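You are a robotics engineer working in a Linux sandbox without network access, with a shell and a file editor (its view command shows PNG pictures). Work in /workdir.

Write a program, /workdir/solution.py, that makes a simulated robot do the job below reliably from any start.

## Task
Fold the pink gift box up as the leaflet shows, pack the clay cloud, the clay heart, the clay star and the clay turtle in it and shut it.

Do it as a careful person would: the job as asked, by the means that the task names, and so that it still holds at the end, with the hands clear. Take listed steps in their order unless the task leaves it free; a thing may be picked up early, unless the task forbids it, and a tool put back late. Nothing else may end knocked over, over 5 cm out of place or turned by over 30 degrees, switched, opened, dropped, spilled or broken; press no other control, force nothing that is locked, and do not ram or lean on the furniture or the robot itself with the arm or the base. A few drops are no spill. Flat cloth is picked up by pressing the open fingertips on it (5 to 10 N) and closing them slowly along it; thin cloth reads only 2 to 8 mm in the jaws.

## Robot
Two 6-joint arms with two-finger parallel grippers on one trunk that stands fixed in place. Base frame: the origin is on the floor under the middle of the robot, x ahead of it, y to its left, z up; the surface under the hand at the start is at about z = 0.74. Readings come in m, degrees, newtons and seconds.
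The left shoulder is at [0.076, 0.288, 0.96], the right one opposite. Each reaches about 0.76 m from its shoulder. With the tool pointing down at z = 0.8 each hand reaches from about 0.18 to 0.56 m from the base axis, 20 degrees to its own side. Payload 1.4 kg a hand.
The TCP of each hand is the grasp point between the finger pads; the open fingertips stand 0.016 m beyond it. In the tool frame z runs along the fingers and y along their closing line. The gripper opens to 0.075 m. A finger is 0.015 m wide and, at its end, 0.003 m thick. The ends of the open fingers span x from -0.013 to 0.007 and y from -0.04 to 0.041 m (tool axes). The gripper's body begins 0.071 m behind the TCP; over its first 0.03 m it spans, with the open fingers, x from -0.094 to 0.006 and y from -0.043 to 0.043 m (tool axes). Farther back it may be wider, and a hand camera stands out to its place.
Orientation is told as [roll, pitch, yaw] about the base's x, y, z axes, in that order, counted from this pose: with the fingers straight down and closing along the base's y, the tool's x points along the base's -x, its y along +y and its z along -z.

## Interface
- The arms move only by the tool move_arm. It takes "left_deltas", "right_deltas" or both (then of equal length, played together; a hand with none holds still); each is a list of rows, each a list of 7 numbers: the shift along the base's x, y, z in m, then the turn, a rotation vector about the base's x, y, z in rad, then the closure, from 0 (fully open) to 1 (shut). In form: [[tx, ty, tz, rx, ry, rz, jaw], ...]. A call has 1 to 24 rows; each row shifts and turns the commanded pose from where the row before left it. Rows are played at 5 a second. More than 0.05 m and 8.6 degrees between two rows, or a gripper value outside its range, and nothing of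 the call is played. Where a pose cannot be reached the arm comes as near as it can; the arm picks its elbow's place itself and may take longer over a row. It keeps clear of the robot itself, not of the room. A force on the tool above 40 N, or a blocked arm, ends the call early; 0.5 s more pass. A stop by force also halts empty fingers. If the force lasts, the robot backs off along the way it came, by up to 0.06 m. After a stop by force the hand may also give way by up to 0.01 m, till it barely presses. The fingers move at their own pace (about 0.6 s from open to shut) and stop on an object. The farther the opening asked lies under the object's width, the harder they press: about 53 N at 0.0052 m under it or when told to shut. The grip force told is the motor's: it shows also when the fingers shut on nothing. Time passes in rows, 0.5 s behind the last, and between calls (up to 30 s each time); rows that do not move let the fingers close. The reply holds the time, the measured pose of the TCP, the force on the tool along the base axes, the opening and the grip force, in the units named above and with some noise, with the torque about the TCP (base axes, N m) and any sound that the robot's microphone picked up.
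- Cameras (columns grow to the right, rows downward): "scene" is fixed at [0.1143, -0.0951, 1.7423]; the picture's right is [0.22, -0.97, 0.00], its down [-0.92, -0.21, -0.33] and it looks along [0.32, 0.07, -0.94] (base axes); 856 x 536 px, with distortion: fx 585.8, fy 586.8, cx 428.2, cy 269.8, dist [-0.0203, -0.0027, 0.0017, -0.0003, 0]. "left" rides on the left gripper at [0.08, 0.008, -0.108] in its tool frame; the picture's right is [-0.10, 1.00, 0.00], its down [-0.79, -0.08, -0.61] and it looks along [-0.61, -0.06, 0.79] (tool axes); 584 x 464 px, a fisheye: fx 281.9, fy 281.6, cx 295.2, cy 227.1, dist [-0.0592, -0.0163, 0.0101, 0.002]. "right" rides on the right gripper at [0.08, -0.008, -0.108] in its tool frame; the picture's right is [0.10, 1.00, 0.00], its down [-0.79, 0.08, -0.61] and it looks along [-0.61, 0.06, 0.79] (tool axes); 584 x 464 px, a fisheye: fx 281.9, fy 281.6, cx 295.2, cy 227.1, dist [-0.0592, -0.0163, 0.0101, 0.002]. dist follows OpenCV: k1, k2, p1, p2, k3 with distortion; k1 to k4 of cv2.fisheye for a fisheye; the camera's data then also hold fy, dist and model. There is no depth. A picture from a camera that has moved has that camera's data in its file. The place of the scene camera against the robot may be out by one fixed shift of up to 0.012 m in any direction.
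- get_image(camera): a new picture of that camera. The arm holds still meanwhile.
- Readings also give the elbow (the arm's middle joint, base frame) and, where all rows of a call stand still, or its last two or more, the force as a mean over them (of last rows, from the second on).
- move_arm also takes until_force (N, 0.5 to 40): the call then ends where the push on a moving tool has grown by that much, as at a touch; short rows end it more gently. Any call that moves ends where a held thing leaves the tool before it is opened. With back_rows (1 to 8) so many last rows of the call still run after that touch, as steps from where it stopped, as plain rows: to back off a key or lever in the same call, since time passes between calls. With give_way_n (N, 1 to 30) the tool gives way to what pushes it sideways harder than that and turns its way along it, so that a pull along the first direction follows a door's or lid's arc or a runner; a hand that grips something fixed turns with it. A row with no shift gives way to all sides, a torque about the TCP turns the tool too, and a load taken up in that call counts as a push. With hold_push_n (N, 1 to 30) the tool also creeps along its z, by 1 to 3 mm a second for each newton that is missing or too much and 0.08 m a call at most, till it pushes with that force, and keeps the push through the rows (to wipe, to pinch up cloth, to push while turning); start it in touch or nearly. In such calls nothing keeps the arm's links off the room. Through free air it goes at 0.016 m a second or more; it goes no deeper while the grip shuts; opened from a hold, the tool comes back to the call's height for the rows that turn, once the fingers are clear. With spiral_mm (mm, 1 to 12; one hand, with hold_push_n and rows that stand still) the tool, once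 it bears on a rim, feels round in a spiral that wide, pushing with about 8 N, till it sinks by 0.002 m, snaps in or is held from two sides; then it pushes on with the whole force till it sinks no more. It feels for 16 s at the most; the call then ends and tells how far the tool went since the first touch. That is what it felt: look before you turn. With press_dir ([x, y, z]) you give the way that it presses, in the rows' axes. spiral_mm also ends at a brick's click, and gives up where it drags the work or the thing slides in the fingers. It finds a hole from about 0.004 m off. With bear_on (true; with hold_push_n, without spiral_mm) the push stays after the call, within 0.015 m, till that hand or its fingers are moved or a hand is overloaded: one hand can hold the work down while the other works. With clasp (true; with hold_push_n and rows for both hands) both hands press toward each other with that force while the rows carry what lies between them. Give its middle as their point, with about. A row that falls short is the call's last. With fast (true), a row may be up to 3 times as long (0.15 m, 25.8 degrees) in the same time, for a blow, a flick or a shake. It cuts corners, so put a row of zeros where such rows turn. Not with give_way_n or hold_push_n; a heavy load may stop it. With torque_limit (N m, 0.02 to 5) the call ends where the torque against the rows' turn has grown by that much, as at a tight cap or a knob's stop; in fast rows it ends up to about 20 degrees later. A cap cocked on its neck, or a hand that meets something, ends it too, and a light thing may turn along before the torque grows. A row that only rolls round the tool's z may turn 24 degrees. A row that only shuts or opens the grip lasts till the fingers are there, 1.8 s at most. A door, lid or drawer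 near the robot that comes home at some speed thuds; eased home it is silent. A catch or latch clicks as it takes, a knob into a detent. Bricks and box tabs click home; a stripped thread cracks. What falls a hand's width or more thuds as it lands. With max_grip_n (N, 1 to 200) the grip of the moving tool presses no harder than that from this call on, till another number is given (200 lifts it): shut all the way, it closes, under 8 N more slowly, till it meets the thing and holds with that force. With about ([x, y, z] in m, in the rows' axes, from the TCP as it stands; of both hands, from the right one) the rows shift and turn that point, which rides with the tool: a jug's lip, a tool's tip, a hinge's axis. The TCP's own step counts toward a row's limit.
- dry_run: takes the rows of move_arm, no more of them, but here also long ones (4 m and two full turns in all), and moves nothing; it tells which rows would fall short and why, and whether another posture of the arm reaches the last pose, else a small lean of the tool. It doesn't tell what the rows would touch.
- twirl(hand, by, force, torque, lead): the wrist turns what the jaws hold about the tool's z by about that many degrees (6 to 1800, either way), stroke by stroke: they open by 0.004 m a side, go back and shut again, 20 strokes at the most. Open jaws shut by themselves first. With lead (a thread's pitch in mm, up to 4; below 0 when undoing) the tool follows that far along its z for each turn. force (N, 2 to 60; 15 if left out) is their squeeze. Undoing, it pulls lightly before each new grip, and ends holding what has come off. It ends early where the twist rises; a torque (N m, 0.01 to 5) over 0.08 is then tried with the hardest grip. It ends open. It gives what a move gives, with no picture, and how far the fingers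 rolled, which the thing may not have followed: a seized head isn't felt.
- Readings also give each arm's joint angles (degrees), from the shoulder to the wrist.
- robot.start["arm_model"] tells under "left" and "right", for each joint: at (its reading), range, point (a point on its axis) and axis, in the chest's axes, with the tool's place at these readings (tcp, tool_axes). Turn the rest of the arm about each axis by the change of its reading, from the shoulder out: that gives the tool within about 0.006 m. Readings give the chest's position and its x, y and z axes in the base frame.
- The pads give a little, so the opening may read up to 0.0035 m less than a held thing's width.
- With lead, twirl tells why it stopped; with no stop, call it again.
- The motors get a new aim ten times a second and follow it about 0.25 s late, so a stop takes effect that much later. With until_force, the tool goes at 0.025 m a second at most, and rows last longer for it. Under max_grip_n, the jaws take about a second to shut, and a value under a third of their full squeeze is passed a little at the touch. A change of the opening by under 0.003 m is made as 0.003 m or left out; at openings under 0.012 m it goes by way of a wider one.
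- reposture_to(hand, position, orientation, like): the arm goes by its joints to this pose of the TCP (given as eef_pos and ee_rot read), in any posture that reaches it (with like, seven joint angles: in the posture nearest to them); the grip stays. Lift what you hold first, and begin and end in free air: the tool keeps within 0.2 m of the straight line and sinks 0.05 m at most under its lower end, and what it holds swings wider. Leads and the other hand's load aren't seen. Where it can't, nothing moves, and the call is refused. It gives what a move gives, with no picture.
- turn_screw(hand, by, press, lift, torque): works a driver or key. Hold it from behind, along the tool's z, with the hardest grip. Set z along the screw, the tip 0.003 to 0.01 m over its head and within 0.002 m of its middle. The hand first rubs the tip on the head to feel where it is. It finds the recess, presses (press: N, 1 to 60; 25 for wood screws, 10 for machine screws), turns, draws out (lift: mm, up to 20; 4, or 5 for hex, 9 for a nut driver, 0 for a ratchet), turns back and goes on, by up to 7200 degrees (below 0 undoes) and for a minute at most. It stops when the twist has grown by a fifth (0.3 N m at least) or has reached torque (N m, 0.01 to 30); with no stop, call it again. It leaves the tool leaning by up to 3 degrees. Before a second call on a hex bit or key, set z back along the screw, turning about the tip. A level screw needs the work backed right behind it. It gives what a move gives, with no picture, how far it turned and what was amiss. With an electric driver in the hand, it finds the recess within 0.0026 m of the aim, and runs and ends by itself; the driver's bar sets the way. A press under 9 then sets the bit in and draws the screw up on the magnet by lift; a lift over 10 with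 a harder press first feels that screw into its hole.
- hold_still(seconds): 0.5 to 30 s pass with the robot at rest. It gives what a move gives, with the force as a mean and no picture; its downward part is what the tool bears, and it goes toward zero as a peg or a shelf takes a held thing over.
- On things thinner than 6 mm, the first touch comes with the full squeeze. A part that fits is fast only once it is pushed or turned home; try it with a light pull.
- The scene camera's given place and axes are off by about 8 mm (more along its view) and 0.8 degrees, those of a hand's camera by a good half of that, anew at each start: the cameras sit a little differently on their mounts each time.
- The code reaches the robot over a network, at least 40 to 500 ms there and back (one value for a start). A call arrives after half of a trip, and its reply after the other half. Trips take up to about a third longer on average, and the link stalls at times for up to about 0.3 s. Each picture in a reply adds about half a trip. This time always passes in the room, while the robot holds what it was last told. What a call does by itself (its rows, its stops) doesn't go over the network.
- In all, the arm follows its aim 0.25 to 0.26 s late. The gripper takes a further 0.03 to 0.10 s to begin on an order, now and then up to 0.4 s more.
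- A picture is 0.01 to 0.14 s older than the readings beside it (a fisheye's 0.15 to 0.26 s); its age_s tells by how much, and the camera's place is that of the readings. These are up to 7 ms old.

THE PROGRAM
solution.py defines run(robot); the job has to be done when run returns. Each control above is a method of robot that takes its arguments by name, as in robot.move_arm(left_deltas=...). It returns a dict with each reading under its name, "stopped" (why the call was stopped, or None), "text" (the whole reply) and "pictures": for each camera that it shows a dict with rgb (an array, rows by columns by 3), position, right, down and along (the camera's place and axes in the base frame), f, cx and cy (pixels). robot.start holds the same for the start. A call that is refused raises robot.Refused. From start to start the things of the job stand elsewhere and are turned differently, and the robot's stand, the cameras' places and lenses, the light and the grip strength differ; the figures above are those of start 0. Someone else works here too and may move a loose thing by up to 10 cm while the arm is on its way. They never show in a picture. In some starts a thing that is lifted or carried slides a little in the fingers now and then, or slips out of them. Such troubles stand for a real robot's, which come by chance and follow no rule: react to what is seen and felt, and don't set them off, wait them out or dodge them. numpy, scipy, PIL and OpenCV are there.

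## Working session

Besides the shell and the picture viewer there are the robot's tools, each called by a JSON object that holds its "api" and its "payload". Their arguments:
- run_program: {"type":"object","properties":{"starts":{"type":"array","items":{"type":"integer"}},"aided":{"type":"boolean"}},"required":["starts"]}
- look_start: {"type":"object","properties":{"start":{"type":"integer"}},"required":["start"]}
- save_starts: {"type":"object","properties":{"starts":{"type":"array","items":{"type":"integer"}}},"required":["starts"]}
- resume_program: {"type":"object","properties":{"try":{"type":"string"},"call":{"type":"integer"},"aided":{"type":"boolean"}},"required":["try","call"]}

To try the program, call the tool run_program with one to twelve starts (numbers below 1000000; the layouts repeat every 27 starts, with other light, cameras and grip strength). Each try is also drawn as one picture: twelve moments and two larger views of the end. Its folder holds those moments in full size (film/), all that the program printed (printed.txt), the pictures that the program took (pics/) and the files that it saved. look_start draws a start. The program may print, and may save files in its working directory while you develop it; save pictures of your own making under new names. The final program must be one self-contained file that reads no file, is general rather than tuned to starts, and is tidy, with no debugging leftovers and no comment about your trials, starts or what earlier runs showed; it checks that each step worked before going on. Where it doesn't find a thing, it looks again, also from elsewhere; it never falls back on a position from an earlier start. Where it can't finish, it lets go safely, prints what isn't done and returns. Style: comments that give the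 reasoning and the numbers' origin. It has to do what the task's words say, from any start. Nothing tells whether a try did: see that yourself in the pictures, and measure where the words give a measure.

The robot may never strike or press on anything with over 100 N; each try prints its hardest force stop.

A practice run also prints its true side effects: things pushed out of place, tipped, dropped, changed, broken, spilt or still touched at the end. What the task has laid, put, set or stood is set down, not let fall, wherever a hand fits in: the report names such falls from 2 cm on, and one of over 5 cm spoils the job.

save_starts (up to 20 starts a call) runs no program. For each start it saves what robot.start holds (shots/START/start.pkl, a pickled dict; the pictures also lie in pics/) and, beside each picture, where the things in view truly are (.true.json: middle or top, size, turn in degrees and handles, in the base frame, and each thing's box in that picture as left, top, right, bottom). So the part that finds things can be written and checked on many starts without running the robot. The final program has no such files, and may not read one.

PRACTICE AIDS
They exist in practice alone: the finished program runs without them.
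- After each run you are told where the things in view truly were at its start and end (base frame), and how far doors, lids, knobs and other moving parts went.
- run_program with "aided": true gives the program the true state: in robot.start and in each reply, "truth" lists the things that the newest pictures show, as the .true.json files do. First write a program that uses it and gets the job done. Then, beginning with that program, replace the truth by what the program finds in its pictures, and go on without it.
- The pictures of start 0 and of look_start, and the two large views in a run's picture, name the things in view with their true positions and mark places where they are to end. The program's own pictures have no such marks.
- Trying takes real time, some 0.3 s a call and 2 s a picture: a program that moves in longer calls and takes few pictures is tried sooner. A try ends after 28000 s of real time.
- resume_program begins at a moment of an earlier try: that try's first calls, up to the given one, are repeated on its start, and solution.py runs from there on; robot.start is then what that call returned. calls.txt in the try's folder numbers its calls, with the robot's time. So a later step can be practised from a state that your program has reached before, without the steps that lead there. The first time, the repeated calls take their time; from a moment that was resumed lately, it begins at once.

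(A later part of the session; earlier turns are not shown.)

```bash
cd /workdir; cp -r src /tmp/src_ctx17; (nohup dev/kin.sh "$(seq 0 26)" > /tmp/kin_all.txt 2>&1 &) ; cat src/g_job.py
```

```text
# ---------------------------------------------------------------------------
# The figures, and the job as a whole
# ---------------------------------------------------------------------------
FIGURES = ("cloud", "heart", "star", "turtle")
YAWS = np.arange(0, 360, 15)
LOAD = [(0, 0, 0.004, 0.015)]  # a figure between the fingers, as a ball
LEANS = (0, 8, 16)  # a dome squirts out of jaws that lean more
FIGURE_GRIP = 12
WALLS = np.array([0.07, 0.072])  # half the room inside the box


def grasps(places, yaws, lean):
    """Poses that have the middle of the pads at a figure's flanks, and the fingers' lowest corner on the table."""
    sin, cos = sincos(yaws)
    behind = np.interp(lean, [0, 54], [0.011, -0.002]) * np.column_stack([cos, sin, 0 * sin])
    return upright((places - behind) * [1, 1, 0] + TABLE * UP, yaws, lean) @ shift([-0.006, 0, 0])


def raised(tool, height):
    """A hand that leans far is near the end of its reach, so it also draws back as it rises."""
    level = tool[..., :3, 2] * [1, 1, 0]
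    return shift(height * (UP - level * np.interp(norm(level), [0.45, 0.7], [0, 0.7])[..., None])) @ tool


def over(tool):
    """The camera is to see the figure from above, also when the hand leans."""
    return raised(tool, np.interp(tool[2, 2], [-1, -0.6], [0.05, 0.095]))


class Packer(Folder):
    def best_pose(self, arm, name, tools, opening, costs):
        """Of these poses at the table, the best one, and its score."""
        margins = np.min([self.margin(arm, raised(tools, height)) for height in (0.01, 0.07)]
                         + [(arm.spare(tools) + 2) / 15], 0)
        hand, figures, best = hand_balls(opening), self.figure_balls(name), (-np.inf, None)
        other = self.other(arm)
        parked = other.balls(other.solve(parking(other))[0])
        for index in np.argsort(np.where(margins > 0, costs - margins, np.inf))[:200]:
            if margins[index] <= 0 or margins[index] - costs[index] <= best[0]:
                break
            balls = arm.balls(arm.solve(tools[index])[0], hand)
            margin = min(margins[index], apart(balls, figures) / 0.008 + 0.5, apart(balls, parked) / 0.04 - 1.5,
                         (self.from_room(balls[:, :3]) - balls[:, 3]).min() / 0.02,
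                         self.card.clearance(balls[balls[:, 2] - balls[:, 3] > TABLE + 0.012]) / 0.009)
            if margin > 0 and margin - costs[index] > best[0]:
                best = margin - costs[index], tools[index]
        return best

    def plan_drag(self, name):
        """A hand, its pose with the fingertips on the figure's far flank, and the way to pull."""
        place, others = self.figures[name].place, self.figure_balls(name)
        arm = min(self.arms, key=lambda arm: norm((place - arm.chain.foot)[:2]))
        out = np.degrees(np.arctan2(*(place - arm.chain.foot)[1::-1]))
        pulls = []
        for angle, length in itertools.product(range(-60, 61, 10), np.arange(0.04, 0.3, 0.02)):
            end = place - length * about(UP, out + angle) @ AHEAD
            path = np.column_stack([np.linspace(place, end, 12)[1:], np.full(11, Figure.radius)])
            if self.right_end < end[1] < self.wall - 0.04 and end[0] > 0.24:
                crowded = max(0, -self.card.clearance(path)) + max(0, -apart(path, others)) \
                    + 0.2 * max(0, 0.02 - apart(path[-1:], others))
                pulls.append((6 * max(0.44, norm((end - arm.chain.foot)[:2])) + abs(angle) / 250 + length + 90 * crowded
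                              + self.fickle * self.chance.random(), angle, length))
        _, angle, length = min(pulls, default=(0, 0, 0.04))
        # At the very end of reach the camera would touch the table first, unless the hand rolls.
        leans, rolls, shares, beyond = np.array(list(itertools.product(
            range(12, 66, 4), (0, -25, 25, -50, 50), (0, 0.5, 1), (0.022, 0.014, 0.008, 0.003, -0.002)))).T
        pull, headings = -length * about(UP, out + angle) @ AHEAD, out + shares * angle
        tips = place - beyond[:, None] * unit(pull)
        tools = upright(tips, headings + rolls, leans, headings + 180) @ shift([-0.006, 0, 0])
        costs = 40 * (0.022 - beyond) + np.abs(rolls) / 200 + leans / 150 + (1 - shares) * abs(angle) / 200
        costs += 9 * (self.margin(arm, shift(pull) @ raised(tools, 0.01)) < 0.1)
        tool = self.best_pose(arm, name, tools, 0.014, costs)[1]
        if tool is None:
            raise Trouble(f"no way to reach the {name}")
        return arm, tool, pull

    def look_at(self, name, plan, opening):
        """Goes over the figure as plan(arms) tells, looks, and follows it if it is elsewhere; gives the last plan."""
        arm, tool, more = plan(self.arms)
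        self.park(self.other(arm))
        for _ in range(4):
            self.travel(arm, over(tool), opening)
            self.figures[name].spread = 0.05
            if name not in self.look(arm, strict=False):
                raise Trouble(f"the {name} is not where it was seen")
            arm, tool, more = plan([arm])
            if norm(gap(over(tool), arm.tool) * [1, 1, 1, 0.03, 0.03, 0.03]) < 0.03:
                return arm, tool, more
        raise Trouble(f"the {name} does not stay where it was seen")

    def drag(self, name):
        """Rakes a figure nearer. Two fingertips a little apart keep it between them; a rolled hand uses them shut."""
        arm, tool, pull = self.look_at(name, lambda arms: self.plan_drag(name), 0.045)
        self.move({arm: Aim(raised(tool, 0.028), opening=0.014 * (abs(tool[2, 1]) < 0.1))}, rest=1)
        self.settle(arm, 0.002)
        self.loosely(arm, [Aim(shift(0.015 * UP) @ tool), Aim(tool, -2.5 * UP)], step=0.006, rest=2)
        pulling = 1.5 * unit(pull) - 2.5 * UP
        self.loosely(arm, [Aim(tool, pulling), Aim(shift(pull) @ tool, pulling)], step=0.008)
        self.figures[name].place[:2] += pull[:2]
        self.figures[name].spread = 0.05
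        end = shift(pull) @ tool
        self.loosely(arm, [Aim(shift(0.03 * UP) @ end), Aim(over(end), opening=0.045)])
        self.believe(self.card, 0.005)
        self.look(arm, strict=False)

    def plan_grasp(self, name, arm, lean):
        figure = self.figures[name]
        turns = np.abs((YAWS - np.degrees(np.arctan2(*-arm.tool[1::-1, 0])) + 180) % 360 - 180) / 900
        costs = [figure.awkwardness(yaw) for yaw in YAWS] + turns + self.fickle * self.chance.random(len(YAWS))
        return self.best_pose(arm, name, grasps(figure.place, YAWS, lean), 0.07, costs)

    def plan_carry(self, name, spots, costs, arms):
        """A hand, a grasp, and where it sets the figure down; it leans alike both times, so the figure lands flat."""
        places, yaws, plans = np.repeat(spots, len(YAWS[::2]), 0), np.tile(YAWS[::2], len(spots)), []
        for arm, lean in itertools.product(arms, LEANS):
            first, grasp = self.plan_grasp(name, arm, lean)
            if grasp is not None:
                second, down = self.best_pose(arm, name, grasps(places, yaws, lean), 0.048,
                                              np.repeat(costs, len(YAWS[::2])))
                if down is not None:
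                    plans.append((first + second - lean / 50, arm, grasp, down))
        if not plans:
            raise Trouble(f"no way to carry the {name}")
        return max(plans, key=lambda plan: plan[0])[1:]

    def carry(self, name, targets):
        """Takes a figure to the best of the spots that targets() gives with their costs."""
        for _ in range(5):
            if max(self.plan_grasp(name, arm, lean)[0] - lean / 50 for arm in self.arms for lean in LEANS) > -0.15:
                break
            self.drag(name)
        arm, grasp, down = self.look_at(name, lambda arms: self.plan_carry(name, *targets(), arms), 0.07)
        self.move({arm: Aim(raised(grasp, 0.022))}, rest=1)
        self.settle(arm, 0.002)
        self.touch_down(arm, grasp)
        self.taken.add(name)
        try:
            self.jaws(arm, 0, max_grip_n=FIGURE_GRIP)
            self.wait(0.7)
            self.check_figure(arm, name)
            self.move({arm: Aim(raised(grasp, 0.03))})
            self.check_figure(arm, name)
            inside = self.in_box(down[:3, 3])
            self.travel(arm, raised(down, 0.07 if inside else 0.03), load=LOAD)
            self.check_figure(arm, name)
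            self.settle(arm, 0.003)
            self.touch_down(arm, shift(CARD * inside * UP) @ down)
            self.jaws(arm, min(OPEN, arm.opening + 0.014))
        finally:
            self.taken.discard(name)
            self.figures[name].place[:2], self.figures[name].spread = apply(arm.tool, TIP)[:2], 0.05
        self.move({arm: [Aim(raised(down, 0.025)), Aim(over(down))]})
        self.look(arm, strict=False)

    def touch_down(self, arm, tool):
        """The figures are domes, and are held only at their very foot; so the fingertips feel for the table."""
        self.move({arm: [Aim(raised(tool, 0.008)), Aim(tool), Aim(tool, -3 * UP)]}, step=0.008, rest=2)
        self.move({arm: Aim(shift(min(0, arm.tool[2, 3] - tool[2, 3]) * UP) @ tool)})

    @staticmethod
    def check_figure(arm, name):
        if not 0.012 < arm.opening < 0.06:
            raise Trouble(f"the {name} is not in the {arm.name} hand")

    def in_box(self, place):
        return self.locked and (np.abs(apply(inverse(self.card.frame), place)[:2]) < WALLS).all()

    def put_aside(self, name):
        """The card needs the whole middle of the table. A hand takes the figure as far to the left as it can."""
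        def targets():
            spots = np.array(list(itertools.product(np.arange(0.24, 0.5, 0.025), np.arange(
                self.left_end, self.figures[name].place[1] + 0.03, -0.025), [TABLE + FIGURE_HEIGHT / 2]))).reshape(-1, 3)
            others = cdist(spots, self.figure_balls(name)[:, :3]).min(1, initial=1)
            card = np.array([self.card.clearance(np.array([[*spot, 0]])) for spot in spots])
            # Short of the left end, any place will do from which the left hand can take it on; also the box's floor.
            on_floor = (np.abs(apply(inverse(self.card.frame), spots)[:, :2]) < 0.05).all(1)
            spots = spots[(others > 0.062) & ((card > 0.04) | on_floor) & (self.from_room(spots) > 0.055)]
            if not len(spots):
                raise Trouble(f"no free place for the {name}")
            onward = 4 * np.maximum(0, norm((spots - self.left.chain.foot)[:, :2]) - 0.42)
            there = spots[:, 1] > self.aside + 0.02
            return spots, np.where(there, 3 * (self.left_end - spots[:, 1]), 0.65 + onward) + spots[:, 0]

        self.carry(name, targets)

    def pack(self, name):
        shape = self.shape()
        corners = np.array([(x, y, FIGURE_HEIGHT / 2) for x in (-0.028, 0.03) for y in (-0.031, 0.031)])
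        if not any(self.in_box(figure.place) for figure in self.figures.values()):
            arm = self.arms[int(self.figures[name].place[1] < 0)]
            ways = [Way(arm, upright(np.array([[0, -0.03, 0.01], [0, 0.03, 0.01], [0, 0, 0.09]]), yaw, lean), [shape] * 3,
                        0.045, ["floor"]) for yaw in range(0, 360, 30) for lean in (0, 12)]
            self.bring(self.choose(ways, slides=self.any_slides()))
        self.let_go()

        def targets():
            spots = np.array([corner + [x, y, 0] for corner in corners for x in (-0.007, 0, 0.007) for y in (-0.007, 0, 0.007)])
            spots = apply(self.card.frame, spots)
            others = cdist(spots, self.figure_balls(name)[:, :3]).min(1, initial=1)
            # The corners far from the hand are filled first, and well out, so that room is left for the rest.
            costs = 2 * (spots - self.card.frame[:3, 3]) @ unit(self.figures[name].place - self.card.frame[:3, 3]) \
                - 12 * norm((spots - self.card.frame[:3, 3])[:, :2]) + 40 * np.maximum(0, 0.055 - others)
            return spots[others > 0.04], costs[others > 0.04]

        self.carry(name, targets)


class Job(Packer):
    def __init__(self, robot):
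        super().__init__(robot)
        self.left_end = self.right_end = None  # between these the table is known to bear a figure
        self.aside = None  # beyond this y a figure is out of the card's way

    def views(self, arm):
        """Poses from which a hand sees the table from several sides, and then whatever stands at its back."""
        s = arm.side
        return [upright([0.4, 0.12 * s, 0.93], 0, 20), upright([0.38, 0.13 * s, 0.85], -65 * s, 20),
                upright([0.4, 0.08 * s, 0.86], 0, 35, 90 * s), upright([0.4, 0.05 * s, 0.86], -20 * s, 0),
                upright([0.42, 0.08 * s, 0.98], 12 * s, 52), upright([0.42, 0.3 * s, 0.98], -8 * s, 52)]

    def survey(self):
        """Finds blank, figures and leaflet. The blank's known cut also shows how the arms' readings err."""
        self.park(*self.arms)
        pictures = [self.picture(None)]
        for arm in self.arms:
            for tool in self.views(arm):
                self.travel(arm, tool, OPEN)
                pictures.append(self.picture(arm))
            self.park(arm)
            self.mount_camera(arm, [picture for picture in pictures if picture.arm is arm])
        self.find_blank(pictures[:2] + pictures[7:] + pictures[2:7])
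        for picture in pictures:
            self.spot_figures(picture)
        self.bounds(self.find_leaflet(pictures))

    def bounds(self, printed):
        """Room and table go at least as far to the left as the things on it, and the leaflet's print."""
        seen = [figure.place[1] + 0.06 for figure in self.figures.values()]
        room = max(*seen, *printed[:, 1], self.card.rims()[:, 1].max() + 0.03)
        self.wall, self.left_end = max(self.wall, room), min(0.41, room - 0.06)
        self.aside = min(0.27, self.left_end - 0.09)
        self.right_end = min(min(seen) - 0.065, self.card.rims()[:, 1].min() - 0.025)

    def look_round(self):
        """After trouble: the card from the scene's camera and from both hands, and the figures anew."""
        self.park(*self.arms)
        for figure in self.figures.values():
            figure.spread = 0.05
        # The scene's camera is too far off to tell creases, but it shows where the hands are to look.
        before = self.state.copy(), self.covariance.copy()
        self.look(None, strict=False, far=0.24, turned=177)
        self.state, self.covariance = self.reset(PLACE, self.state[PLACE], [0.015, 0.015, 0.07], *before)
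        self.card = self.card_of(self.state, flat=True)
        for arm in self.arms:
            for lean, yaw in ((25, -45), (10, -20), (20, 0)):
                place = np.clip(self.card.frame[:3, 3] + [-0.03, 0.09 * arm.side, 0.2], [0.3, -0.25, 0], [0.46, 0.2, 1])
                with contextlib.suppress(Trouble):
                    self.travel(arm, upright(place, yaw * arm.side, lean), OPEN)
                    self.look(arm, far=0.24, turned=177)
                    break
            self.park(arm)

    def withdraw(self):
        """Takes the load off both hands, lowers the card or a figure to what is under it, and lets everything go."""
        holder, self.holder = self.holder, None
        for arm in sorted(self.arms, key=lambda arm: bool(holder) and arm is holder.arm):
            with contextlib.suppress(Trouble):
                self.move({arm: Aim(arm.tool, opening=arm.wanted_opening)})
                if holder and arm is holder.arm:
                    self.move({arm: Aim(self.card.frames[holder.wall] @ holder.grip)})
                elif arm.wanted_opening == 0 and arm.opening > 0.016:
                    self.move({arm: Aim(shift((TABLE - apply(arm.tool, TIP)[2]) * UP) @ arm.tool)}, until_force=8)
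            with contextlib.suppress(Trouble):
                if apply(arm.tool, TIP)[2] < TABLE + 0.07 or self.card and self.card.clearance(arm.balls()) < 0.012:
                    self.open_and_leave(arm)
                arm.rebase()

    def next_step(self):
        """What the card and the figures call for next, in the leaflet's order: its name, the deed, and its creases."""
        if self.card is None:
            return "finding the things", self.survey, []
        angles = self.card.angles
        if not self.taken and len(self.figures) < len(FIGURES):
            return "finding the figures", self.look_round, []
        if max(angles.values()) < 10:
            for name in sorted(self.figures, key=lambda name: -self.figures[name].place[1]):
                if self.figures[name].place[1] < self.aside:
                    return f"putting the {name} aside", lambda: self.put_aside(name), []
        if not self.locked:
            low, high = sorted(SIDES, key=angles.get)
            if angles[high] < 45:
                return "raising the first side", self.first_side, SIDES
            if angles[low] < 68:
                name = low if angles[high] >= 68 else high
                return f"raising the {name}", lambda: self.side(name), SIDES
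            ears = [name for name in FOLDS if name.endswith("ear") and angles[name] < (77 if "back" in name else 66)]
            if ears:
                return f"folding {len(ears)} ears", lambda: self.ears(ears), ears
            if angles["front"] < 20:
                return "raising the front", self.raise_front, ["front"]
            return "rolling the front over", self.front, ["front", "rim", "inner"]
        if not self.taken:
            if angles["back"] < 20:
                return "raising the back", self.back, ["back"]
            for name, least, top in (("left wing", 88, 158), ("right wing", 88, 158), ("flap", 76, 152)):
                if angles[name] < least:
                    return f"bending the {name}", lambda: self.lid_flap(name, top), [name, "back", "lid"]
            for name in sorted(self.figures, key=lambda name: self.figures[name].place[1]):
                if not self.in_box(self.figures[name].place):
                    return f"packing the {name}", lambda: self.pack(name), []
            self.taken = set(FIGURES)
        if angles["back"] + angles["lid"] < 172:
            return "shutting the lid", self.shut, ["back", "lid"]
        return None

    def work(self):
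        """Does the job; gives the step that could not be done, if any."""
        tries, failures = collections.Counter(), collections.Counter()
        while step := self.next_step():
            name, deed, creases = step
            if tries[name] >= 7:
                return name
            self.fickle = 0.12 * min(failures[name], 4)
            tries[name] += 1
            try:
                deed()
            except Trouble as trouble:
                failures[name] += 1
                print(f"Trouble in {name}: {trouble}")
                self.withdraw()
                if self.card:
                    self.believe(self.card, 0.02, creases, 30)
                    with contextlib.suppress(Trouble):
                        self.look_round()
        return None


def run(robot):
    job = Job(robot)
    undone = job.work()
    job.withdraw()
    with contextlib.suppress(Trouble):
        job.park(*job.arms)
    print(f"Not done: {undone}, and what follows it." if undone else "The box is folded, packed and shut.")
```

```bash
cd /workdir; cat src/e_work.py; cat dev/x_log.py
```

```text
# ---------------------------------------------------------------------------
# Choosing how and where to do a piece of work, and bringing the card there
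# ---------------------------------------------------------------------------
HOVER = 0.045  # a hand comes in from this far behind its grip
SIDES = ("left side", "right side")
AROUND = 0.045  # opening of jaws that go round a panel


def places_around(frame):
    """A grid of places (x, y, heading) where both hands reach the box's floor, and the index of this frame in it."""
    axes = []
    for here, low, high in zip(frame[:2, 3], (0.29, -0.17), (0.55, 0.13)):
        axes.append(here + 0.02 * np.arange(min(0, np.ceil((low - here) / 0.02)), max(0, (high - here) // 0.02) + 1))
    axes.append(flat_place(frame)[2] + np.arange(-150, 151, 10))
    index = tuple(np.abs(axis - here).argmin() for axis, here in zip(axes, flat_place(frame)))
    return np.stack(np.meshgrid(*axes, indexing="ij"), -1), index


def flood(free, start):
    """How many steps lead from the start to each free node of a grid."""
    steps = np.full(free.shape, np.inf)
    steps[start] = 0
    while True:
        farther = np.where(free, np.minimum(steps, ndimage.minimum_filter(steps, 3, mode="nearest") + 1), steps)
        if (farther == steps).all():
            return steps
        steps = farther


def pinch(name, along, out, slant, flip):
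    """A grip on a panel, in the axes of the flat blank, so far along its crease and out from it.

    The hand comes from the panel's free end, slanted toward the crease's y; flip tells on which side its camera is.
    """
    sin, cos = sincos(slant)
    x, z = flip * np.array([-sin, cos, 0]), -np.array([cos, sin, 0])
    return PANELS[name].axes @ pose(np.column_stack([x, np.cross(z, x), z]), [out, along, 0]) @ shift(-TIP)


def upright(tip, yaw, lean=0.0, toward=None):
    """Fingers down at a point; they lean to the camera's side, or toward a given heading."""
    toward = yaw + 180 if toward is None else toward
    tilt = about(UP, toward) @ about(LEFT, lean) @ about(UP, yaw - toward)
    return pose(tilt @ TOOL_DOWN, tip) @ shift(-TIP)


def parking(arm):
    """Out of the card's and the other hand's way."""
    return upright([0.25, 0.32 * arm.side, 0.95], 10 * arm.side, 5)


class Way:
    """One way for one hand to take part in a piece of work: its poses, in the axes of the card's place."""

    def __init__(self, arm, tools, shapes, opening=0.003, touches=(), cost=0.0, **details):
        self.arm, self.shapes, self.touches, self.cost = arm, shapes, touches, cost
        self.tools = np.broadcast_to(tools, (len(shapes), 4, 4))
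        self.openings = np.broadcast_to(opening, len(shapes))
        self.wall = None
        self.loads = []  # aims with the forces that the hand will use, where these are large
        self.__dict__.update(details)


Plan = collections.namedtuple("Plan", "score way helper frame node slides")


class Worker(Sight):
    """Margins are shares of what is ample: 1 is all that one could wish, 0 is touch or the end of reach."""

    def __init__(self, robot):
        super().__init__(robot)
        self.locked = False  # whether the inner wall's tabs have clicked into the floor
        self.chance = np.random.default_rng(0)
        self.fickle = 0.0  # how much chance there is in a choice; more after a failure

    def figure_balls(self, but=None):
        return np.array([(*figure.place, figure.radius) for name, figure in self.figures.items()
                         if name != but and name not in self.taken]).reshape(-1, 4)

    def margin(self, arm, tools):
        """Of reach, and of room toward stand, leaflet, wall and table."""
        margin = np.atleast_1d(arm.spare(tools) / 15)
        good = margin > 0
        places, radii = apply(np.reshape(tools, margin.shape + (4, 4))[good], BULK[:, :3]), BULK[:, 3]
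        margin[good] = np.min([margin[good], (from_stand(places) - radii).min(-1) / 0.025,
                               (self.from_room(places) - radii).min(-1) / 0.04,
                               (places[..., 2] - radii - TABLE)[:, :-1].min(-1) / 0.015], 0)
        return np.minimum(margin, 1)

    def card_margin(self, shapes, frames):
        """How clear the card, in these shapes, is of leaflet, figures and stand in each of these places."""
        rims = np.vstack([shape.rims() for shape in shapes])
        outline = rims[cv2.convexHull(rims[:, :2].astype("float32"), returnPoints=False)[:, 0]]
        outline = np.linspace(outline, np.roll(outline, 1, 0), 4, endpoint=False).reshape(-1, 3)
        points = apply(frames, outline)
        margin = np.minimum(self.from_room(points).min(-1), points[..., 0].min(-1) - 0.1) / 0.02
        if rims[:, 2].max() > 0.12:
            margin = np.minimum(margin, apply(frames, rims[rims[:, 2] > 0.12])[..., 0].min(-1) / 0.02 - STAND[0] / 0.02)
        for *place, radius in self.figure_balls():
            local = apply(inverse(frames), np.array(place))
            margin = np.minimum(margin, (cdist(local[:, :2], rims[:, :2]).min(1) - radius) / 0.02)
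        return np.minimum(margin, 1)

    def own_margin(self, way):
        """Of the hand toward the card. Fingertips have to come near it, so they count as thinner."""
        margin = 1.0
        for tool, shape, opening in zip(way.tools, way.shapes, way.openings):
            hand = hand_balls(opening)
            hand[:, 3] -= np.interp(hand[:, 2], [-0.045, -0.015], [0, 0.009])
            margin = min(margin, shape.clearance(moved(hand, tool), way.touches) / 0.012)
        return margin

    def margins(self, way, frames):
        margin = np.full(len(frames), self.own_margin(way))
        for tool in np.unique(way.tools, axis=0):
            good = margin > 0
            if good.any():
                margin[good] = np.minimum(margin[good], self.margin(way.arm, frames[good] @ tool))
        return margin

    def joint_margin(self, ways, shapes, frame):
        """Of whole arms toward each other, the card and the figures."""
        margin = 1
        for number, shape in enumerate(shapes):
            # A way with one pose keeps it; one with fewer poses than there are shapes has left by then.
            arms = [way.arm.balls(way.arm.solve(frame @ way.tools[number % len(way.tools)])[0],
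                                  hand_balls(way.openings[number % len(way.tools)]))
                    for way in ways if not 1 < len(way.tools) <= number]
            for balls in arms:
                # Fingers are meant to come near the card; their roots may lie against it.
                stout = moved(balls[balls[:, 3] > 0.0095], inverse(frame))
                stout[:, 3] -= 0.009 * (stout[:, 3] < 0.013)
                margin = min(margin, shape.clearance(stout) / 0.012, apart(balls, self.figure_balls()) / 0.01,
                             (self.from_room(balls[:, :3]) - balls[:, 3]).min() / 0.02)
            if len(arms) == 2:
                margin = min(margin, (apart(*arms) - 0.01) / 0.04)
        for way, aim in [(way, aim.within(frame)) for way in ways for aim in way.loads if margin > 0]:
            # An arm counts as blocked when it is 0.115 m from the pose asked for, as it may be under a load.
            yielded = gap(aim.tool, way.arm.chain.forward(way.arm.bearing(aim) + way.arm.offsets)[0])
            margin = min(margin, (0.11 - norm(yielded[:3])) / 0.03)
        if all(way.loads for way in ways) and margin > 0:
            # The robot keeps the poses that are asked for apart, and under a load these lie far beyond the true ones.
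            for aims in itertools.product(ways[0].loads, ways[1].loads[:1]):
                arms = [way.arm.balls(way.arm.bearing(aim.within(frame)) + way.arm.offsets, hand_balls(way.openings[0]))
                        for way, aim in zip(ways, aims)]
                margin = min(margin, apart(*arms) / 0.08)
        return margin

    def robot_allows(self, ways, frame):
        """The robot keeps its arms farther apart than their shapes need, and goes by the poses asked for; ask it."""
        aims = [way.loads or [Aim(tool) for tool in way.tools] for way in ways]
        count = len(aims[0]) if ways[1].loads or len(aims[1]) == 1 else min(map(len, aims))
        rows = {}
        for way, some in zip(ways, aims):
            arm = way.arm
            tools = [arm.command] + [arm.chain.forward(arm.bearing(aim.within(frame)))[0]
                                     for aim in [Aim(way.tools[0])] + [some[n if len(some) >= count else 0] for n in range(count)]]
            rows[arm.name + "_deltas"] = [[*map(float, gap(a, b)), 0.5] for a, b in zip(tools, tools[1:])]
        try:
            text = self.robot.dry_run(**rows)["text"]
        except self.robot.Refused:
            return True
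        return "other arm" not in text or "(row 1:" in text

    def slides(self, grips):
        """For each of these grips that can be had now: in how many steps it slides the card to each place."""
        shape, (places, here) = self.shape(), places_around(self.card.frame)
        frames = place_at(*np.moveaxis(places, -1, 0))
        room = self.card_margin([shape], frames.reshape(-1, 4, 4)).reshape(places.shape[:3])
        roomy = room >= min(0.3, room[here] - 0.1)
        found = []
        for way in grips:
            tools = [way.tools[0], backed(way.tools[0], HOVER)]
            taking = Way(way.arm, tools, [shape] * 2, 0.036, way.touches)
            if way.cost == 0 or min(self.margins(taking, frames[here][None])[0],
                                    self.joint_margin([taking], taking.shapes, frames[here])) > 0.2:
                reach = np.full(room.shape, -np.inf)
                reach[roomy] = self.margin(way.arm, frames[roomy] @ way.tools[0])
                found.append((way, flood(reach >= min(0.3, reach[here] - 0.1), here), reach))
        return found

    def choose(self, ways, helps=(), slides=()):
        """The best of these ways, the best help by the other hand, and the best place that the card can be slid to."""
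        places, here = places_around(self.card.frame)
        steps = np.min([flood(np.zeros(places.shape[:3], bool), here)] + [slide[1] for slide in slides], 0)
        nodes = np.argwhere(steps < np.inf)
        frames = place_at(*places[tuple(nodes.T)].T)
        room = self.card_margin([s for way in ways[:1] + ways[-1:] for s in way.shapes], frames) if slides else np.ones(1)
        nodes, frames, room = nodes[room > 0], frames[room > 0], room[room > 0]
        # Sliding the card far costs time and is a risk; so is a new grip.
        away = norm(nodes - here)
        toll = 0.018 * away + 0.04 * (away > 0) + self.fickle * self.chance.random(len(nodes))

        def rated(candidates):
            found = [(way, np.minimum(room, self.margins(way, frames))) for way in candidates]
            return [(way, margin, way.cost + self.fickle * self.chance.random())
                    for way, margin in found if margin.max(initial=0) > 0]

        options = []
        helpers = rated(helps) if helps else [(None, room, 0)]
        for (way, first, cost), (helper, second, more) in itertools.product(rated(ways), helpers):
            if helper is None or helper.arm is not way.arm:
                margin = np.minimum(first, second)
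                best = np.argmax(np.where(margin > 0, margin - toll, -9))
                if margin[best] > 0:
                    options.append((margin[best], toll[best] + cost + more, way, helper, best))
        checked = []
        for margin, cost, way, helper, best in sorted(options, key=lambda option: option[1] - option[0])[:1200]:
            if sum(plan.score >= margin - cost for plan in checked) >= 12:
                break
            margin = min(margin, self.joint_margin([way, helper] if helper else [way], way.shapes, frames[best]))
            if margin > 0:
                checked.append(Plan(margin - cost, way, helper, frames[best], tuple(nodes[best]), slides))
        for plan in sorted(checked, key=lambda plan: -plan.score)[:40]:
            if plan.helper is None or self.robot_allows([plan.way, plan.helper], plan.frame):
                return plan
        raise Trouble("no way to reach it")

    @staticmethod
    def best_of(planner, choices):
        plans = []
        for choice in choices:
            with contextlib.suppress(Trouble):
                plans.append(planner(choice))
        if not plans:
            raise Trouble("no way to reach it")
        return max(plans, key=lambda plan: plan.score)

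    def shape(self):
        """The card as it is, in the axes of its place."""
        return Card(np.eye(4), self.card.angles)

    def wall_grips(self, walls, shapes=None, arms=None):
        """Ways to hold the card by a standing wall; the present one is the cheapest."""
        shapes = shapes or [self.shape()]
        grips = []
        for arm, wall, along, slant, flip in itertools.product(
                arms or self.arms, walls, (-0.025, 0.025), (-42, -28, -12, 12, 28, 42), (1, -1)):
            if flip * slant > -20:
                grips.append((arm, wall, pinch(wall, along, 0.026, slant, flip), 0.15))
        if self.holder and self.holder.wall in walls and self.holder.arm in (arms or self.arms):
            grips.append((self.holder.arm, self.holder.wall, self.holder.grip, 0))
        return [Way(arm, [shape.frames[wall] @ grip for shape in shapes], shapes, 0.009 if wall == "front" else 0.003,
                    [wall] + ["rim", "inner", "left front ear", "right front ear"] * (wall == "front"),
                    cost, wall=wall, grip=grip) for arm, wall, grip, cost in grips]

    def any_slides(self):
        walls = ["front"] * self.locked + [name for name in SIDES if self.card.angles[name] > 45]
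        return self.slides(self.wall_grips(walls))

    def travel(self, arm, tool, opening=None, load=(), card=None):
        """Through free air, by the joints, to a pose in the base frame; load is what the hand holds, as balls."""
        end, spare = arm.solve(tool)
        if spare < 0:
            raise Trouble(f"the {arm.name} hand cannot reach that far")
        if opening is not None:
            arm.wanted_opening = opening
        hand = np.vstack([hand_balls(arm.wanted_opening), *load])
        other, figures, card = self.other(arm).balls(), self.figure_balls(), card or self.card

        def clearance(joints):
            balls = arm.balls(joints, hand)
            places, radii = balls[:, :3], balls[:, 3]
            stand = np.where(places[:, 2] - radii < 1.0, from_stand(places), 1)  # the upper arm rises from it
            fixed = np.min([places[:, 2] - TABLE, stand, self.from_room(places) - 0.005], 0) - radii
            return min(fixed.min(), apart(balls, figures),
                       apart(balls, other) - 0.03, card.clearance(balls) if card else 1)

        if clearance(end) < -0.025:
            raise Trouble(f"there is no room for the {arm.name} hand")
        path, arm.trim = [arm.goal + arm.offsets], np.zeros(6)
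< truncated lines 274-281 >
...in arms:
            if norm(gap(arm.aim.tool, parking(arm))[:3]) > 0.03:
                self.travel(arm, parking(arm))

    def on_card(self, aim):
        return (aim if isinstance(aim, Aim) else Aim(aim)).within(self.card.frame)

    def hover(self, arm, tool, opening):
        """Goes to a pose in the card's axes and looks; follows the card if it proves to be elsewhere."""
        for _ in range(3):
            self.travel(arm, self.card.frame @ tool, opening)
            self.look(arm)
            if norm(gap(arm.tool, self.card.frame @ tool)[:3]) < 0.02:
                return
        raise Trouble("the card is not where it was seen")

    def clamp(self, arm, aim=None):
        """Shuts the jaws on card. Empty they read 0, on one ply 2.3 mm."""
        arm.wanted_opening = 0
        self.move({arm: aim or arm.aim}, step=0.004, rest=4, max_grip_n=50)
        self.check_grip(arm)

    @staticmethod
    def check_grip(arm):
        if not 0.001 < arm.opening < 0.013:
            raise Trouble(f"the {arm.name} hand has no hold of the card")

    def open_and_leave(self, arm):
        self.move({arm: Aim(arm.aim.tool, opening=arm.wanted_opening)})
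        self.jaws(arm, np.clip(arm.opening + 0.014, 0.03, OPEN))
        tools = [backed(arm.aim.tool, distance) for distance in (0.015, 0.03, HOVER)]
        self.move({arm: [Aim(tool) for tool in tools if arm.spare(tool) > 0] or arm.aim}, step=0.015)

    def let_go(self):
        if self.holder:
            arm, self.holder = self.holder.arm, None
            self.open_and_leave(arm)
            self.believe(self.card)

    def take(self, way):
        if not (self.holder and self.holder.arm is way.arm and np.array_equal(self.holder.grip, way.grip)):
            self.let_go()
            self.park(self.other(way.arm))
            self.hover(way.arm, backed(self.shape().frames[way.wall] @ way.grip, HOVER), 0.036)
            self.move({way.arm: Aim(self.card.frames[way.wall] @ way.grip)})
            self.settle(way.arm, 0.003)
            self.clamp(way.arm)
            self.holder = way

    def bring(self, plan):
        """Slides the card to the plan's place by a wall, if it is not there; then the helper takes its wall."""
        places, here = places_around(self.card.frame)
        if plan.node != here:
            def toll(slide):
                way, steps, reach = slide
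                keeps = plan.helper and plan.helper.wall == way.wall and plan.helper.arm is way.arm \
                    and np.array_equal(plan.helper.grip, way.grip)
                return 0.02 * steps[plan.node] + way.cost - 0.15 * bool(keeps) - 0.5 * min(reach[here], reach[plan.node])

            way, steps, _ = min((slide for slide in plan.slides if slide[1][plan.node] < np.inf), key=toll)
            path = [plan.node]
            while steps[path[0]] > 0:
                # Back through the flood, as near to the straight line as it allows.
                count, node = steps[path[0]], np.array(path[0])
                before = [other for other in np.argwhere(steps == count - 1) if np.abs(other - node).max() == 1]
                path.insert(0, tuple(min(before, key=lambda other: norm(
                    other - here - (plan.node - np.array(here)) * (count - 1) / steps[plan.node]))))
            self.take(way)
            self.park(self.other(way.arm))
            held = inverse(self.card.frame) @ way.arm.aim.tool
            self.move({way.arm: [Aim(place_at(*places[node]) @ held) for node in path[1:]]}, step=0.02, rest=1)
            self.believe(self.card.at(plan.frame), 0.008)
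            self.check_grip(way.arm)
        if plan.helper and plan.helper.wall:
            self.take(plan.helper)

    def presses(self, spots, shapes, newtons):
        """Ways to hold the card down with shut fingertips."""
        flat = [name for name in NAMES if all(shape.frames[name][2, 2] > 0.99 for shape in shapes)]
        leans = [(0, 0)] + list(itertools.product((12, 24), range(0, 360, 45)))
        tools = [(upright([*spot, 0.005], yaw, lean, toward), lean)
                 for spot, yaw, (lean, toward) in itertools.product(spots, range(0, 360, 45), leans)]
        return [Way(arm, tool, shapes, 0, flat, lean / 300, loads=[Aim(tool, -newtons * UP)])
                for arm in self.arms for tool, lean in tools]

    def press(self, way):
        self.hover(way.arm, backed(way.tools[0], 0.025), 0)
        self.move({way.arm: [self.on_card(way.tools[0]), self.on_card(way.loads[-1])]}, step=0.007)

    def lift_off(self, arm):
        self.move({arm: [Aim(arm.aim.tool), Aim(backed(arm.aim.tool, 0.025))]})


# ---- development logging ----
import pickle, builtins, os, traceback, time
np.set_printoptions(suppress=True,linewidth=200,precision=3)
GUARD=globals().get('GUARD',True); LOG=globals().get('LOG','log.txt'); STOP=globals().get('STOP',None); RESUME=globals().get('RESUME',None); SAVE=globals().get('SAVE','')
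def log(*a): builtins.print(*a,file=open(LOG,'a'))
def print(*a):
    log(*a)
    if LOG=='log.txt': builtins.print(' '.join(map(str,a))[:130])
TRUE_={'front wall':'front','wall top':'rim','inner wall':'inner','back wall':'back','lid flap':'flap','left lid wing':'left wing','right lid wing':'right wing'}
def short(k): return ''.join(w[0] for w in k.split()) if ' ' in k else k
def parse(T):
    out={'angles':{},'figs':{}}
    for t in T or ():
        n=t['name']
        if n=='pink gift box': out['place']=np.array([*t['centre'][:2],(t['yaw']+270)%360-180]); out['tilt']=t['tilt']
        elif n.startswith('clay'): out['figs'][n[5:]]=np.array(t['centre'])
        elif 'now' in t: out['angles'][TRUE_.get(n[14:],n[14:])]=t['now']
    return out
class Counted:
    def __init__(s,robot,n=0): s.r=robot; s.n=n; s.start=robot.start; s.Refused=robot.Refused; s.clock=0; s.truth=None; s.moves=[]; s.job=None
    def __getattr__(s,k):
        def f(**kw):
            s.n+=1; r=getattr(s.r,k)(**kw); s.clock=r.get('clock',s.clock)
            if k=='get_image': s.truth=r.get('truth'); s.pic={a:b for a,b in r['pictures'][kw['camera']].items() if a!='rgb' or SAVE}
            elif k!='dry_run':
                ex={a:b for a,b in r.items() if not a.startswith(('left_','right_','chest','left joints','right joints')) and a not in('text','clock','truth','pictures','stops so far') and not a.startswith(('stopped in','head pan','hardest press')) and b}
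                if ex: log('   !!',s.n,str(ex)[:300])
                fr=[f.name for f in traceback.extract_stack()[:-1] if f.name not in('play','move','work','run','<lambda>','f','<module>')][-3:]
                s.moves.append(dict(n=s.n,clock=s.clock,by=fr,r={a:b for a,b in r.items() if a.startswith(('left_','right_'))},card=s.job.card and (s.job.card.frame,s.job.card.angles),aim={a.name:(a.aim.tool,a.force,a.point,a.wanted_opening,a.offsets) for a in s.job.arms}))
            return r
        return f
LOOKS=[]
_picture=Sight.picture
def picture(s,arm,pic=None):
    p=_picture(s,arm,pic); r=s.robot; p.truth=parse(r.truth)
    p.entry=dict(n=r.n,cam=arm.name if arm else 'scene',pic=r.pic,truth=p.truth,arms={a.name:(a.joints,a.goal,a.offsets,a.mount,a.opening,a.wanted_opening) for a in s.arms}); LOOKS.append(p.entry); return p
Sight.picture=picture
def errors(s,T):
    d=flat_place(s.card.frame)-T.get('place',flat_place(s.card.frame)); d[2]=(d[2]+180)%360-180
    return d,{k:s.card.angles[k]-v for k,v in T['angles'].items()}
_fit=Sight.fit; FITS=[]
def fit(s,*a): FITS.append(_fit(s,*a)); return FITS[-1]
Sight.fit=fit
_study=Sight.study
def study(s,p,**k):
    p.entry['prior']=(s.state.copy(),s.covariance.copy()); p.entry['held']=bool(s.holder); FITS.clear(); t=time.time(); ok=_study(s,p,**k); T=p.truth; d,da=errors(s,T); p.entry['post']=s.state.copy(); f=max(FITS,key=lambda f:f.score)
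    log('   look',s.robot.n,p.entry['cam'][0],'ok' if ok else 'BAD','%d/%d'%(f.right,f.wrong),*(['x%d'%len(FITS)] if len(FITS)>1 else []),(d*[1e3,1e3,1]).round().astype(int),*(['tilt',T['tilt']] if T.get('tilt',0)>1 else []),' '.join('%s=%.0f%+.0f'%(short(k),T['angles'][k],v) for k,v in da.items() if abs(v)>3.5))
    if GUARD and 'place' in T and T['tilt']<4 and (not ok or norm(d[:2])>.016 or abs(d[2])>5 or max(map(abs,da.values()),default=0)>15):
        log('   GUARD'); s.state,s.covariance=p.entry['prior']; s.state,s.covariance=s.reset(PLACE,T['place']*[1,1,np.pi/180],[.004,.004,.015])
        for k,v in T['angles'].items(): s.state,s.covariance=s.reset([3+FOLDS.index(k)],np.radians(v),.02)
        f=_fit(s,p,s.state,s.covariance); log('   refit %d/%d'%(f.right,f.wrong))
        if f.wrong<.4*f.right: s.state,s.covariance=f.state,f.covariance
        s.card=s.card_of(s.state,True); ok=True
        for a in s.arms: a.offsets=s.state[ERRORS[a.name]][:12].reshape(2,6).sum(0)
    return ok
Sight.study=study
_choose=Worker.choose
def choose(s,*a,**k):
    t=time.time(); p=_choose(s,*a,**k); w,h=p.way,p.helper
    log('   plan',getattr(w,'name',''),w.arm.name,flat_place(p.frame).round(2),'score %.2f'%p.score,h and (h.wall,round(h.cost,2)),'%.1fs'%(time.time()-t)); return p
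Worker.choose=choose
_allows=Worker.robot_allows
def allows(s,*a):
    ok=_allows(s,*a)
    if not ok: log('   refused by dry run')
    return ok
Worker.robot_allows=allows
def peek(s,arm,tag):
    s.robot.get_image(camera=arm.name if arm else 'scene'); T=parse(s.robot.truth); LOOKS.append(dict(n=s.robot.n,cam=arm.name if arm else 'scene',pic=s.robot.pic,truth=T,arms={a.name:(a.joints,a.goal,a.offsets,a.mount,a.opening,a.wanted_opening) for a in s.arms}))
    d,da=errors(s,T); log('   peek',s.robot.n,tag,(d*[1e3,1e3,1]).round().astype(int),'tilt',T.get('tilt'),' '.join('%s=%.0f'%(short(k),v) for k,v in sorted(T['angles'].items()) if abs(v)>3))
if globals().get('PEEK'):
    def wrap(cls,name,when):
        f=getattr(cls,name)
        def g(s,*a,**k):
            if name=='wait':
                f(s,*a,**k)
                if a[0]>=DWELL: peek(s,s.holder and s.other(s.holder.arm) if 'crease' in [x.name for x in traceback.extract_stack()] else s.holder and s.holder.arm,'dwell')
                return
            peek(s,a[0],name); return f(s,*a,**k)
        setattr(cls,name,g)
    wrap(Worker,'clamp',0); wrap(Rig,'wait',1)
if globals().get('STEERPEEK'):
    _steer=Rig.steer
    def steer(s,arm,*a,**k):
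        f=_steer(s,arm,*a,**k); peek(s,arm,'steer'); return f
    Rig.steer=steer
    _loosely=Rig.loosely
    def loosely(s,arm,*a,**k):
        _loosely(s,arm,*a,**k)
        if traceback.extract_stack()[-2].name=='lock': peek(s,arm,'squeeze op %.1f g %.1f'%(arm.opening*1e3,arm.grip))
    Rig.loosely=loosely
    _off=Worker.lift_off
    def off(s,arm):
        if traceback.extract_stack()[-2].name in('lock','shut'): peek(s,arm,'off')
        _off(s,arm)
    Worker.lift_off=off
    _leave=Worker.open_and_leave
    def leave(s,arm):
        if 'front' in [x.name for x in traceback.extract_stack()]: peek(s,arm,'leave')
        _leave(s,arm)
    Worker.open_and_leave=leave
if globals().get('MOVEPEEK'):
    _move=Rig.move
    def move(s,paths,*a,**k):
        _move(s,paths,*a,**k); st=[x.name for x in traceback.extract_stack()[-3:-1]]
        if st[1] in MOVEPEEK or st[1]=='loosely' and st[0] in MOVEPEEK: peek(s,None,'move')
    Rig.move=move
_rebase=Arm.rebase
def rebase(s):
    miss=gap(s.chain.forward(s.goal)[0],s.reading)
    if norm(miss*[1,1,1,.2,.2,.2])>.008: log('   rebase',JOB.robot.n,s.name,(miss[:3]*1e3).round(),np.degrees(miss[3:]).round(1))
    _rebase(s)
Arm.rebase=rebase
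_withdraw=Job.withdraw; TROUBLES=[]
def withdraw(s):
    e=sys.exc_info()
    if e[2]: TROUBLES.append(1); log('   at',s.robot.n,[(f.name,f.lineno) for f in traceback.extract_tb(e[2])[1:]])
    _withdraw(s)
Job.withdraw=withdraw
import sys
_next=Job.next_step
def dump(s): pickle.dump(dict(looks=LOOKS,moves=s.robot.moves),open(SAVE+'log.pkl','wb'))
def next_step(s):
    step=_next(s); r=s.robot; T=parse(r.truth)
    if s.card:
        log('  state',flat_place(s.card.frame).round(3),' '.join('%s=%.0f'%(short(k),a) for k,a in s.card.angles.items() if abs(a)>3))
        if step and ('aside' in step[0] or 'pack' in step[0] or 'first' in step[0]):
            for e in LOOKS: T['figs'].update(e['truth']['figs'])
            log('  figs',' '.join('%s %s%s'%(k,(f.place[:2]*1e3).round().astype(int),((f.place-T['figs'].get(k,f.place))[:2]*1e3).round().astype(int)) for k,f in s.figures.items()))
        if len(LOOKS)==13 and not RESUME: log('  survey',(errors(s,LOOKS[0]['truth'])[0]*[1e3,1e3,1]).round(),'leaflet',s.leaflet and (np.array([s.leaflet[1][0],[s.leaflet[1][0,0],s.leaflet[1][1,1]]])@s.leaflet[0]).ravel().round(2),'left_end %.2f'%s.left_end,[np.degrees(a.offsets).round(1).tolist() for a in s.arms])
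    log('STEP',r.n,'t=%.0f'%r.clock,step and step[0]); dump(s)
    s.robot=None; pickle.dump(s,open(SAVE+'job%d.pkl'%r.n,'wb')) if not SAVE else None; s.robot=r
    if STOP and step and STOP(s,r,step[0]): print('DEV STOP before',step[0]); raise SystemExit_
    return step
Job.next_step=next_step
class Loader(pickle.Unpickler):
    def find_class(s,m,n): return globals()[n] if n in('Job','Arm','Chain','Card','Figure','Way','Stance') else super().find_class(m,n)
def _reduce(s):
    return dict.fromkeys,([],),None
class Saver(pickle.Pickler):
    def persistent_id(s,o): return o.__name__ if isinstance(o,type) and o.__name__ in('Job','Arm','Chain','Card','Figure','Way','Stance') else None
Loader.persistent_load=lambda s,n: globals()[n]
_dump=pickle.dump
class pickle_:
    load=staticmethod(lambda f: Loader(f).load()); dump=staticmethod(lambda o,f: Saver(f).dump(o))
pickle=pickle_
_init=Job.__init__
def init(s,robot):
    global RESUME
    if isinstance(RESUME,list):
        def dist(c):
            L=[m for m in pickle.load(open('/workdir/runs/%s/log.pkl'%c[0],'rb'))['moves'] if m['n']<=c[1]][-1]
            return abs(L['clock']-robot.start['clock'])/100+sum(norm(np.subtract(L['r'][k],robot.start[k])) for k in('left_eef_pos','right_eef_pos'))*10
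        RESUME=min(RESUME,key=dist); log('resumed',RESUME)
    if RESUME:
        s.__dict__.update(pickle.load(open('/workdir/runs/%s/job%d.pkl'%RESUME,'rb')).__dict__); s.robot=Counted(robot,RESUME[1])
        s.fickle=0
        for a in s.arms if not getattr(s,'mid',None) else (): a.doubts=[1,1/2,1/3]
    else: _init(s,Counted(robot))
    s.robot.job=s; globals()['JOB']=s
Job.__init__=init
_lock=Folder.lock
def lock(s,arm,stance):
    r=s.robot; s.mid=(arm,stance); log('MID',r.n); s.robot=None
    if not SAVE: pickle.dump(s,open('job%d.pkl'%r.n,'wb'))
    s.robot=r; s.mid=None; _lock(s,arm,stance)
Folder.lock=lock
_next2=Job.next_step
def next2(s):
    if getattr(s,'mid',None): m=s.mid; return 'rolling the front over',lambda: s.lock(*m),['front','rim','inner']
    return _next2(s)
Job.next_step=next2
_run=run
class SystemExit_(Exception): pass
def run(robot):
    try: _run(robot)
    except SystemExit_: pass
    except Exception: print(traceback.format_exc()[-1200:])
    dump(JOB)
```

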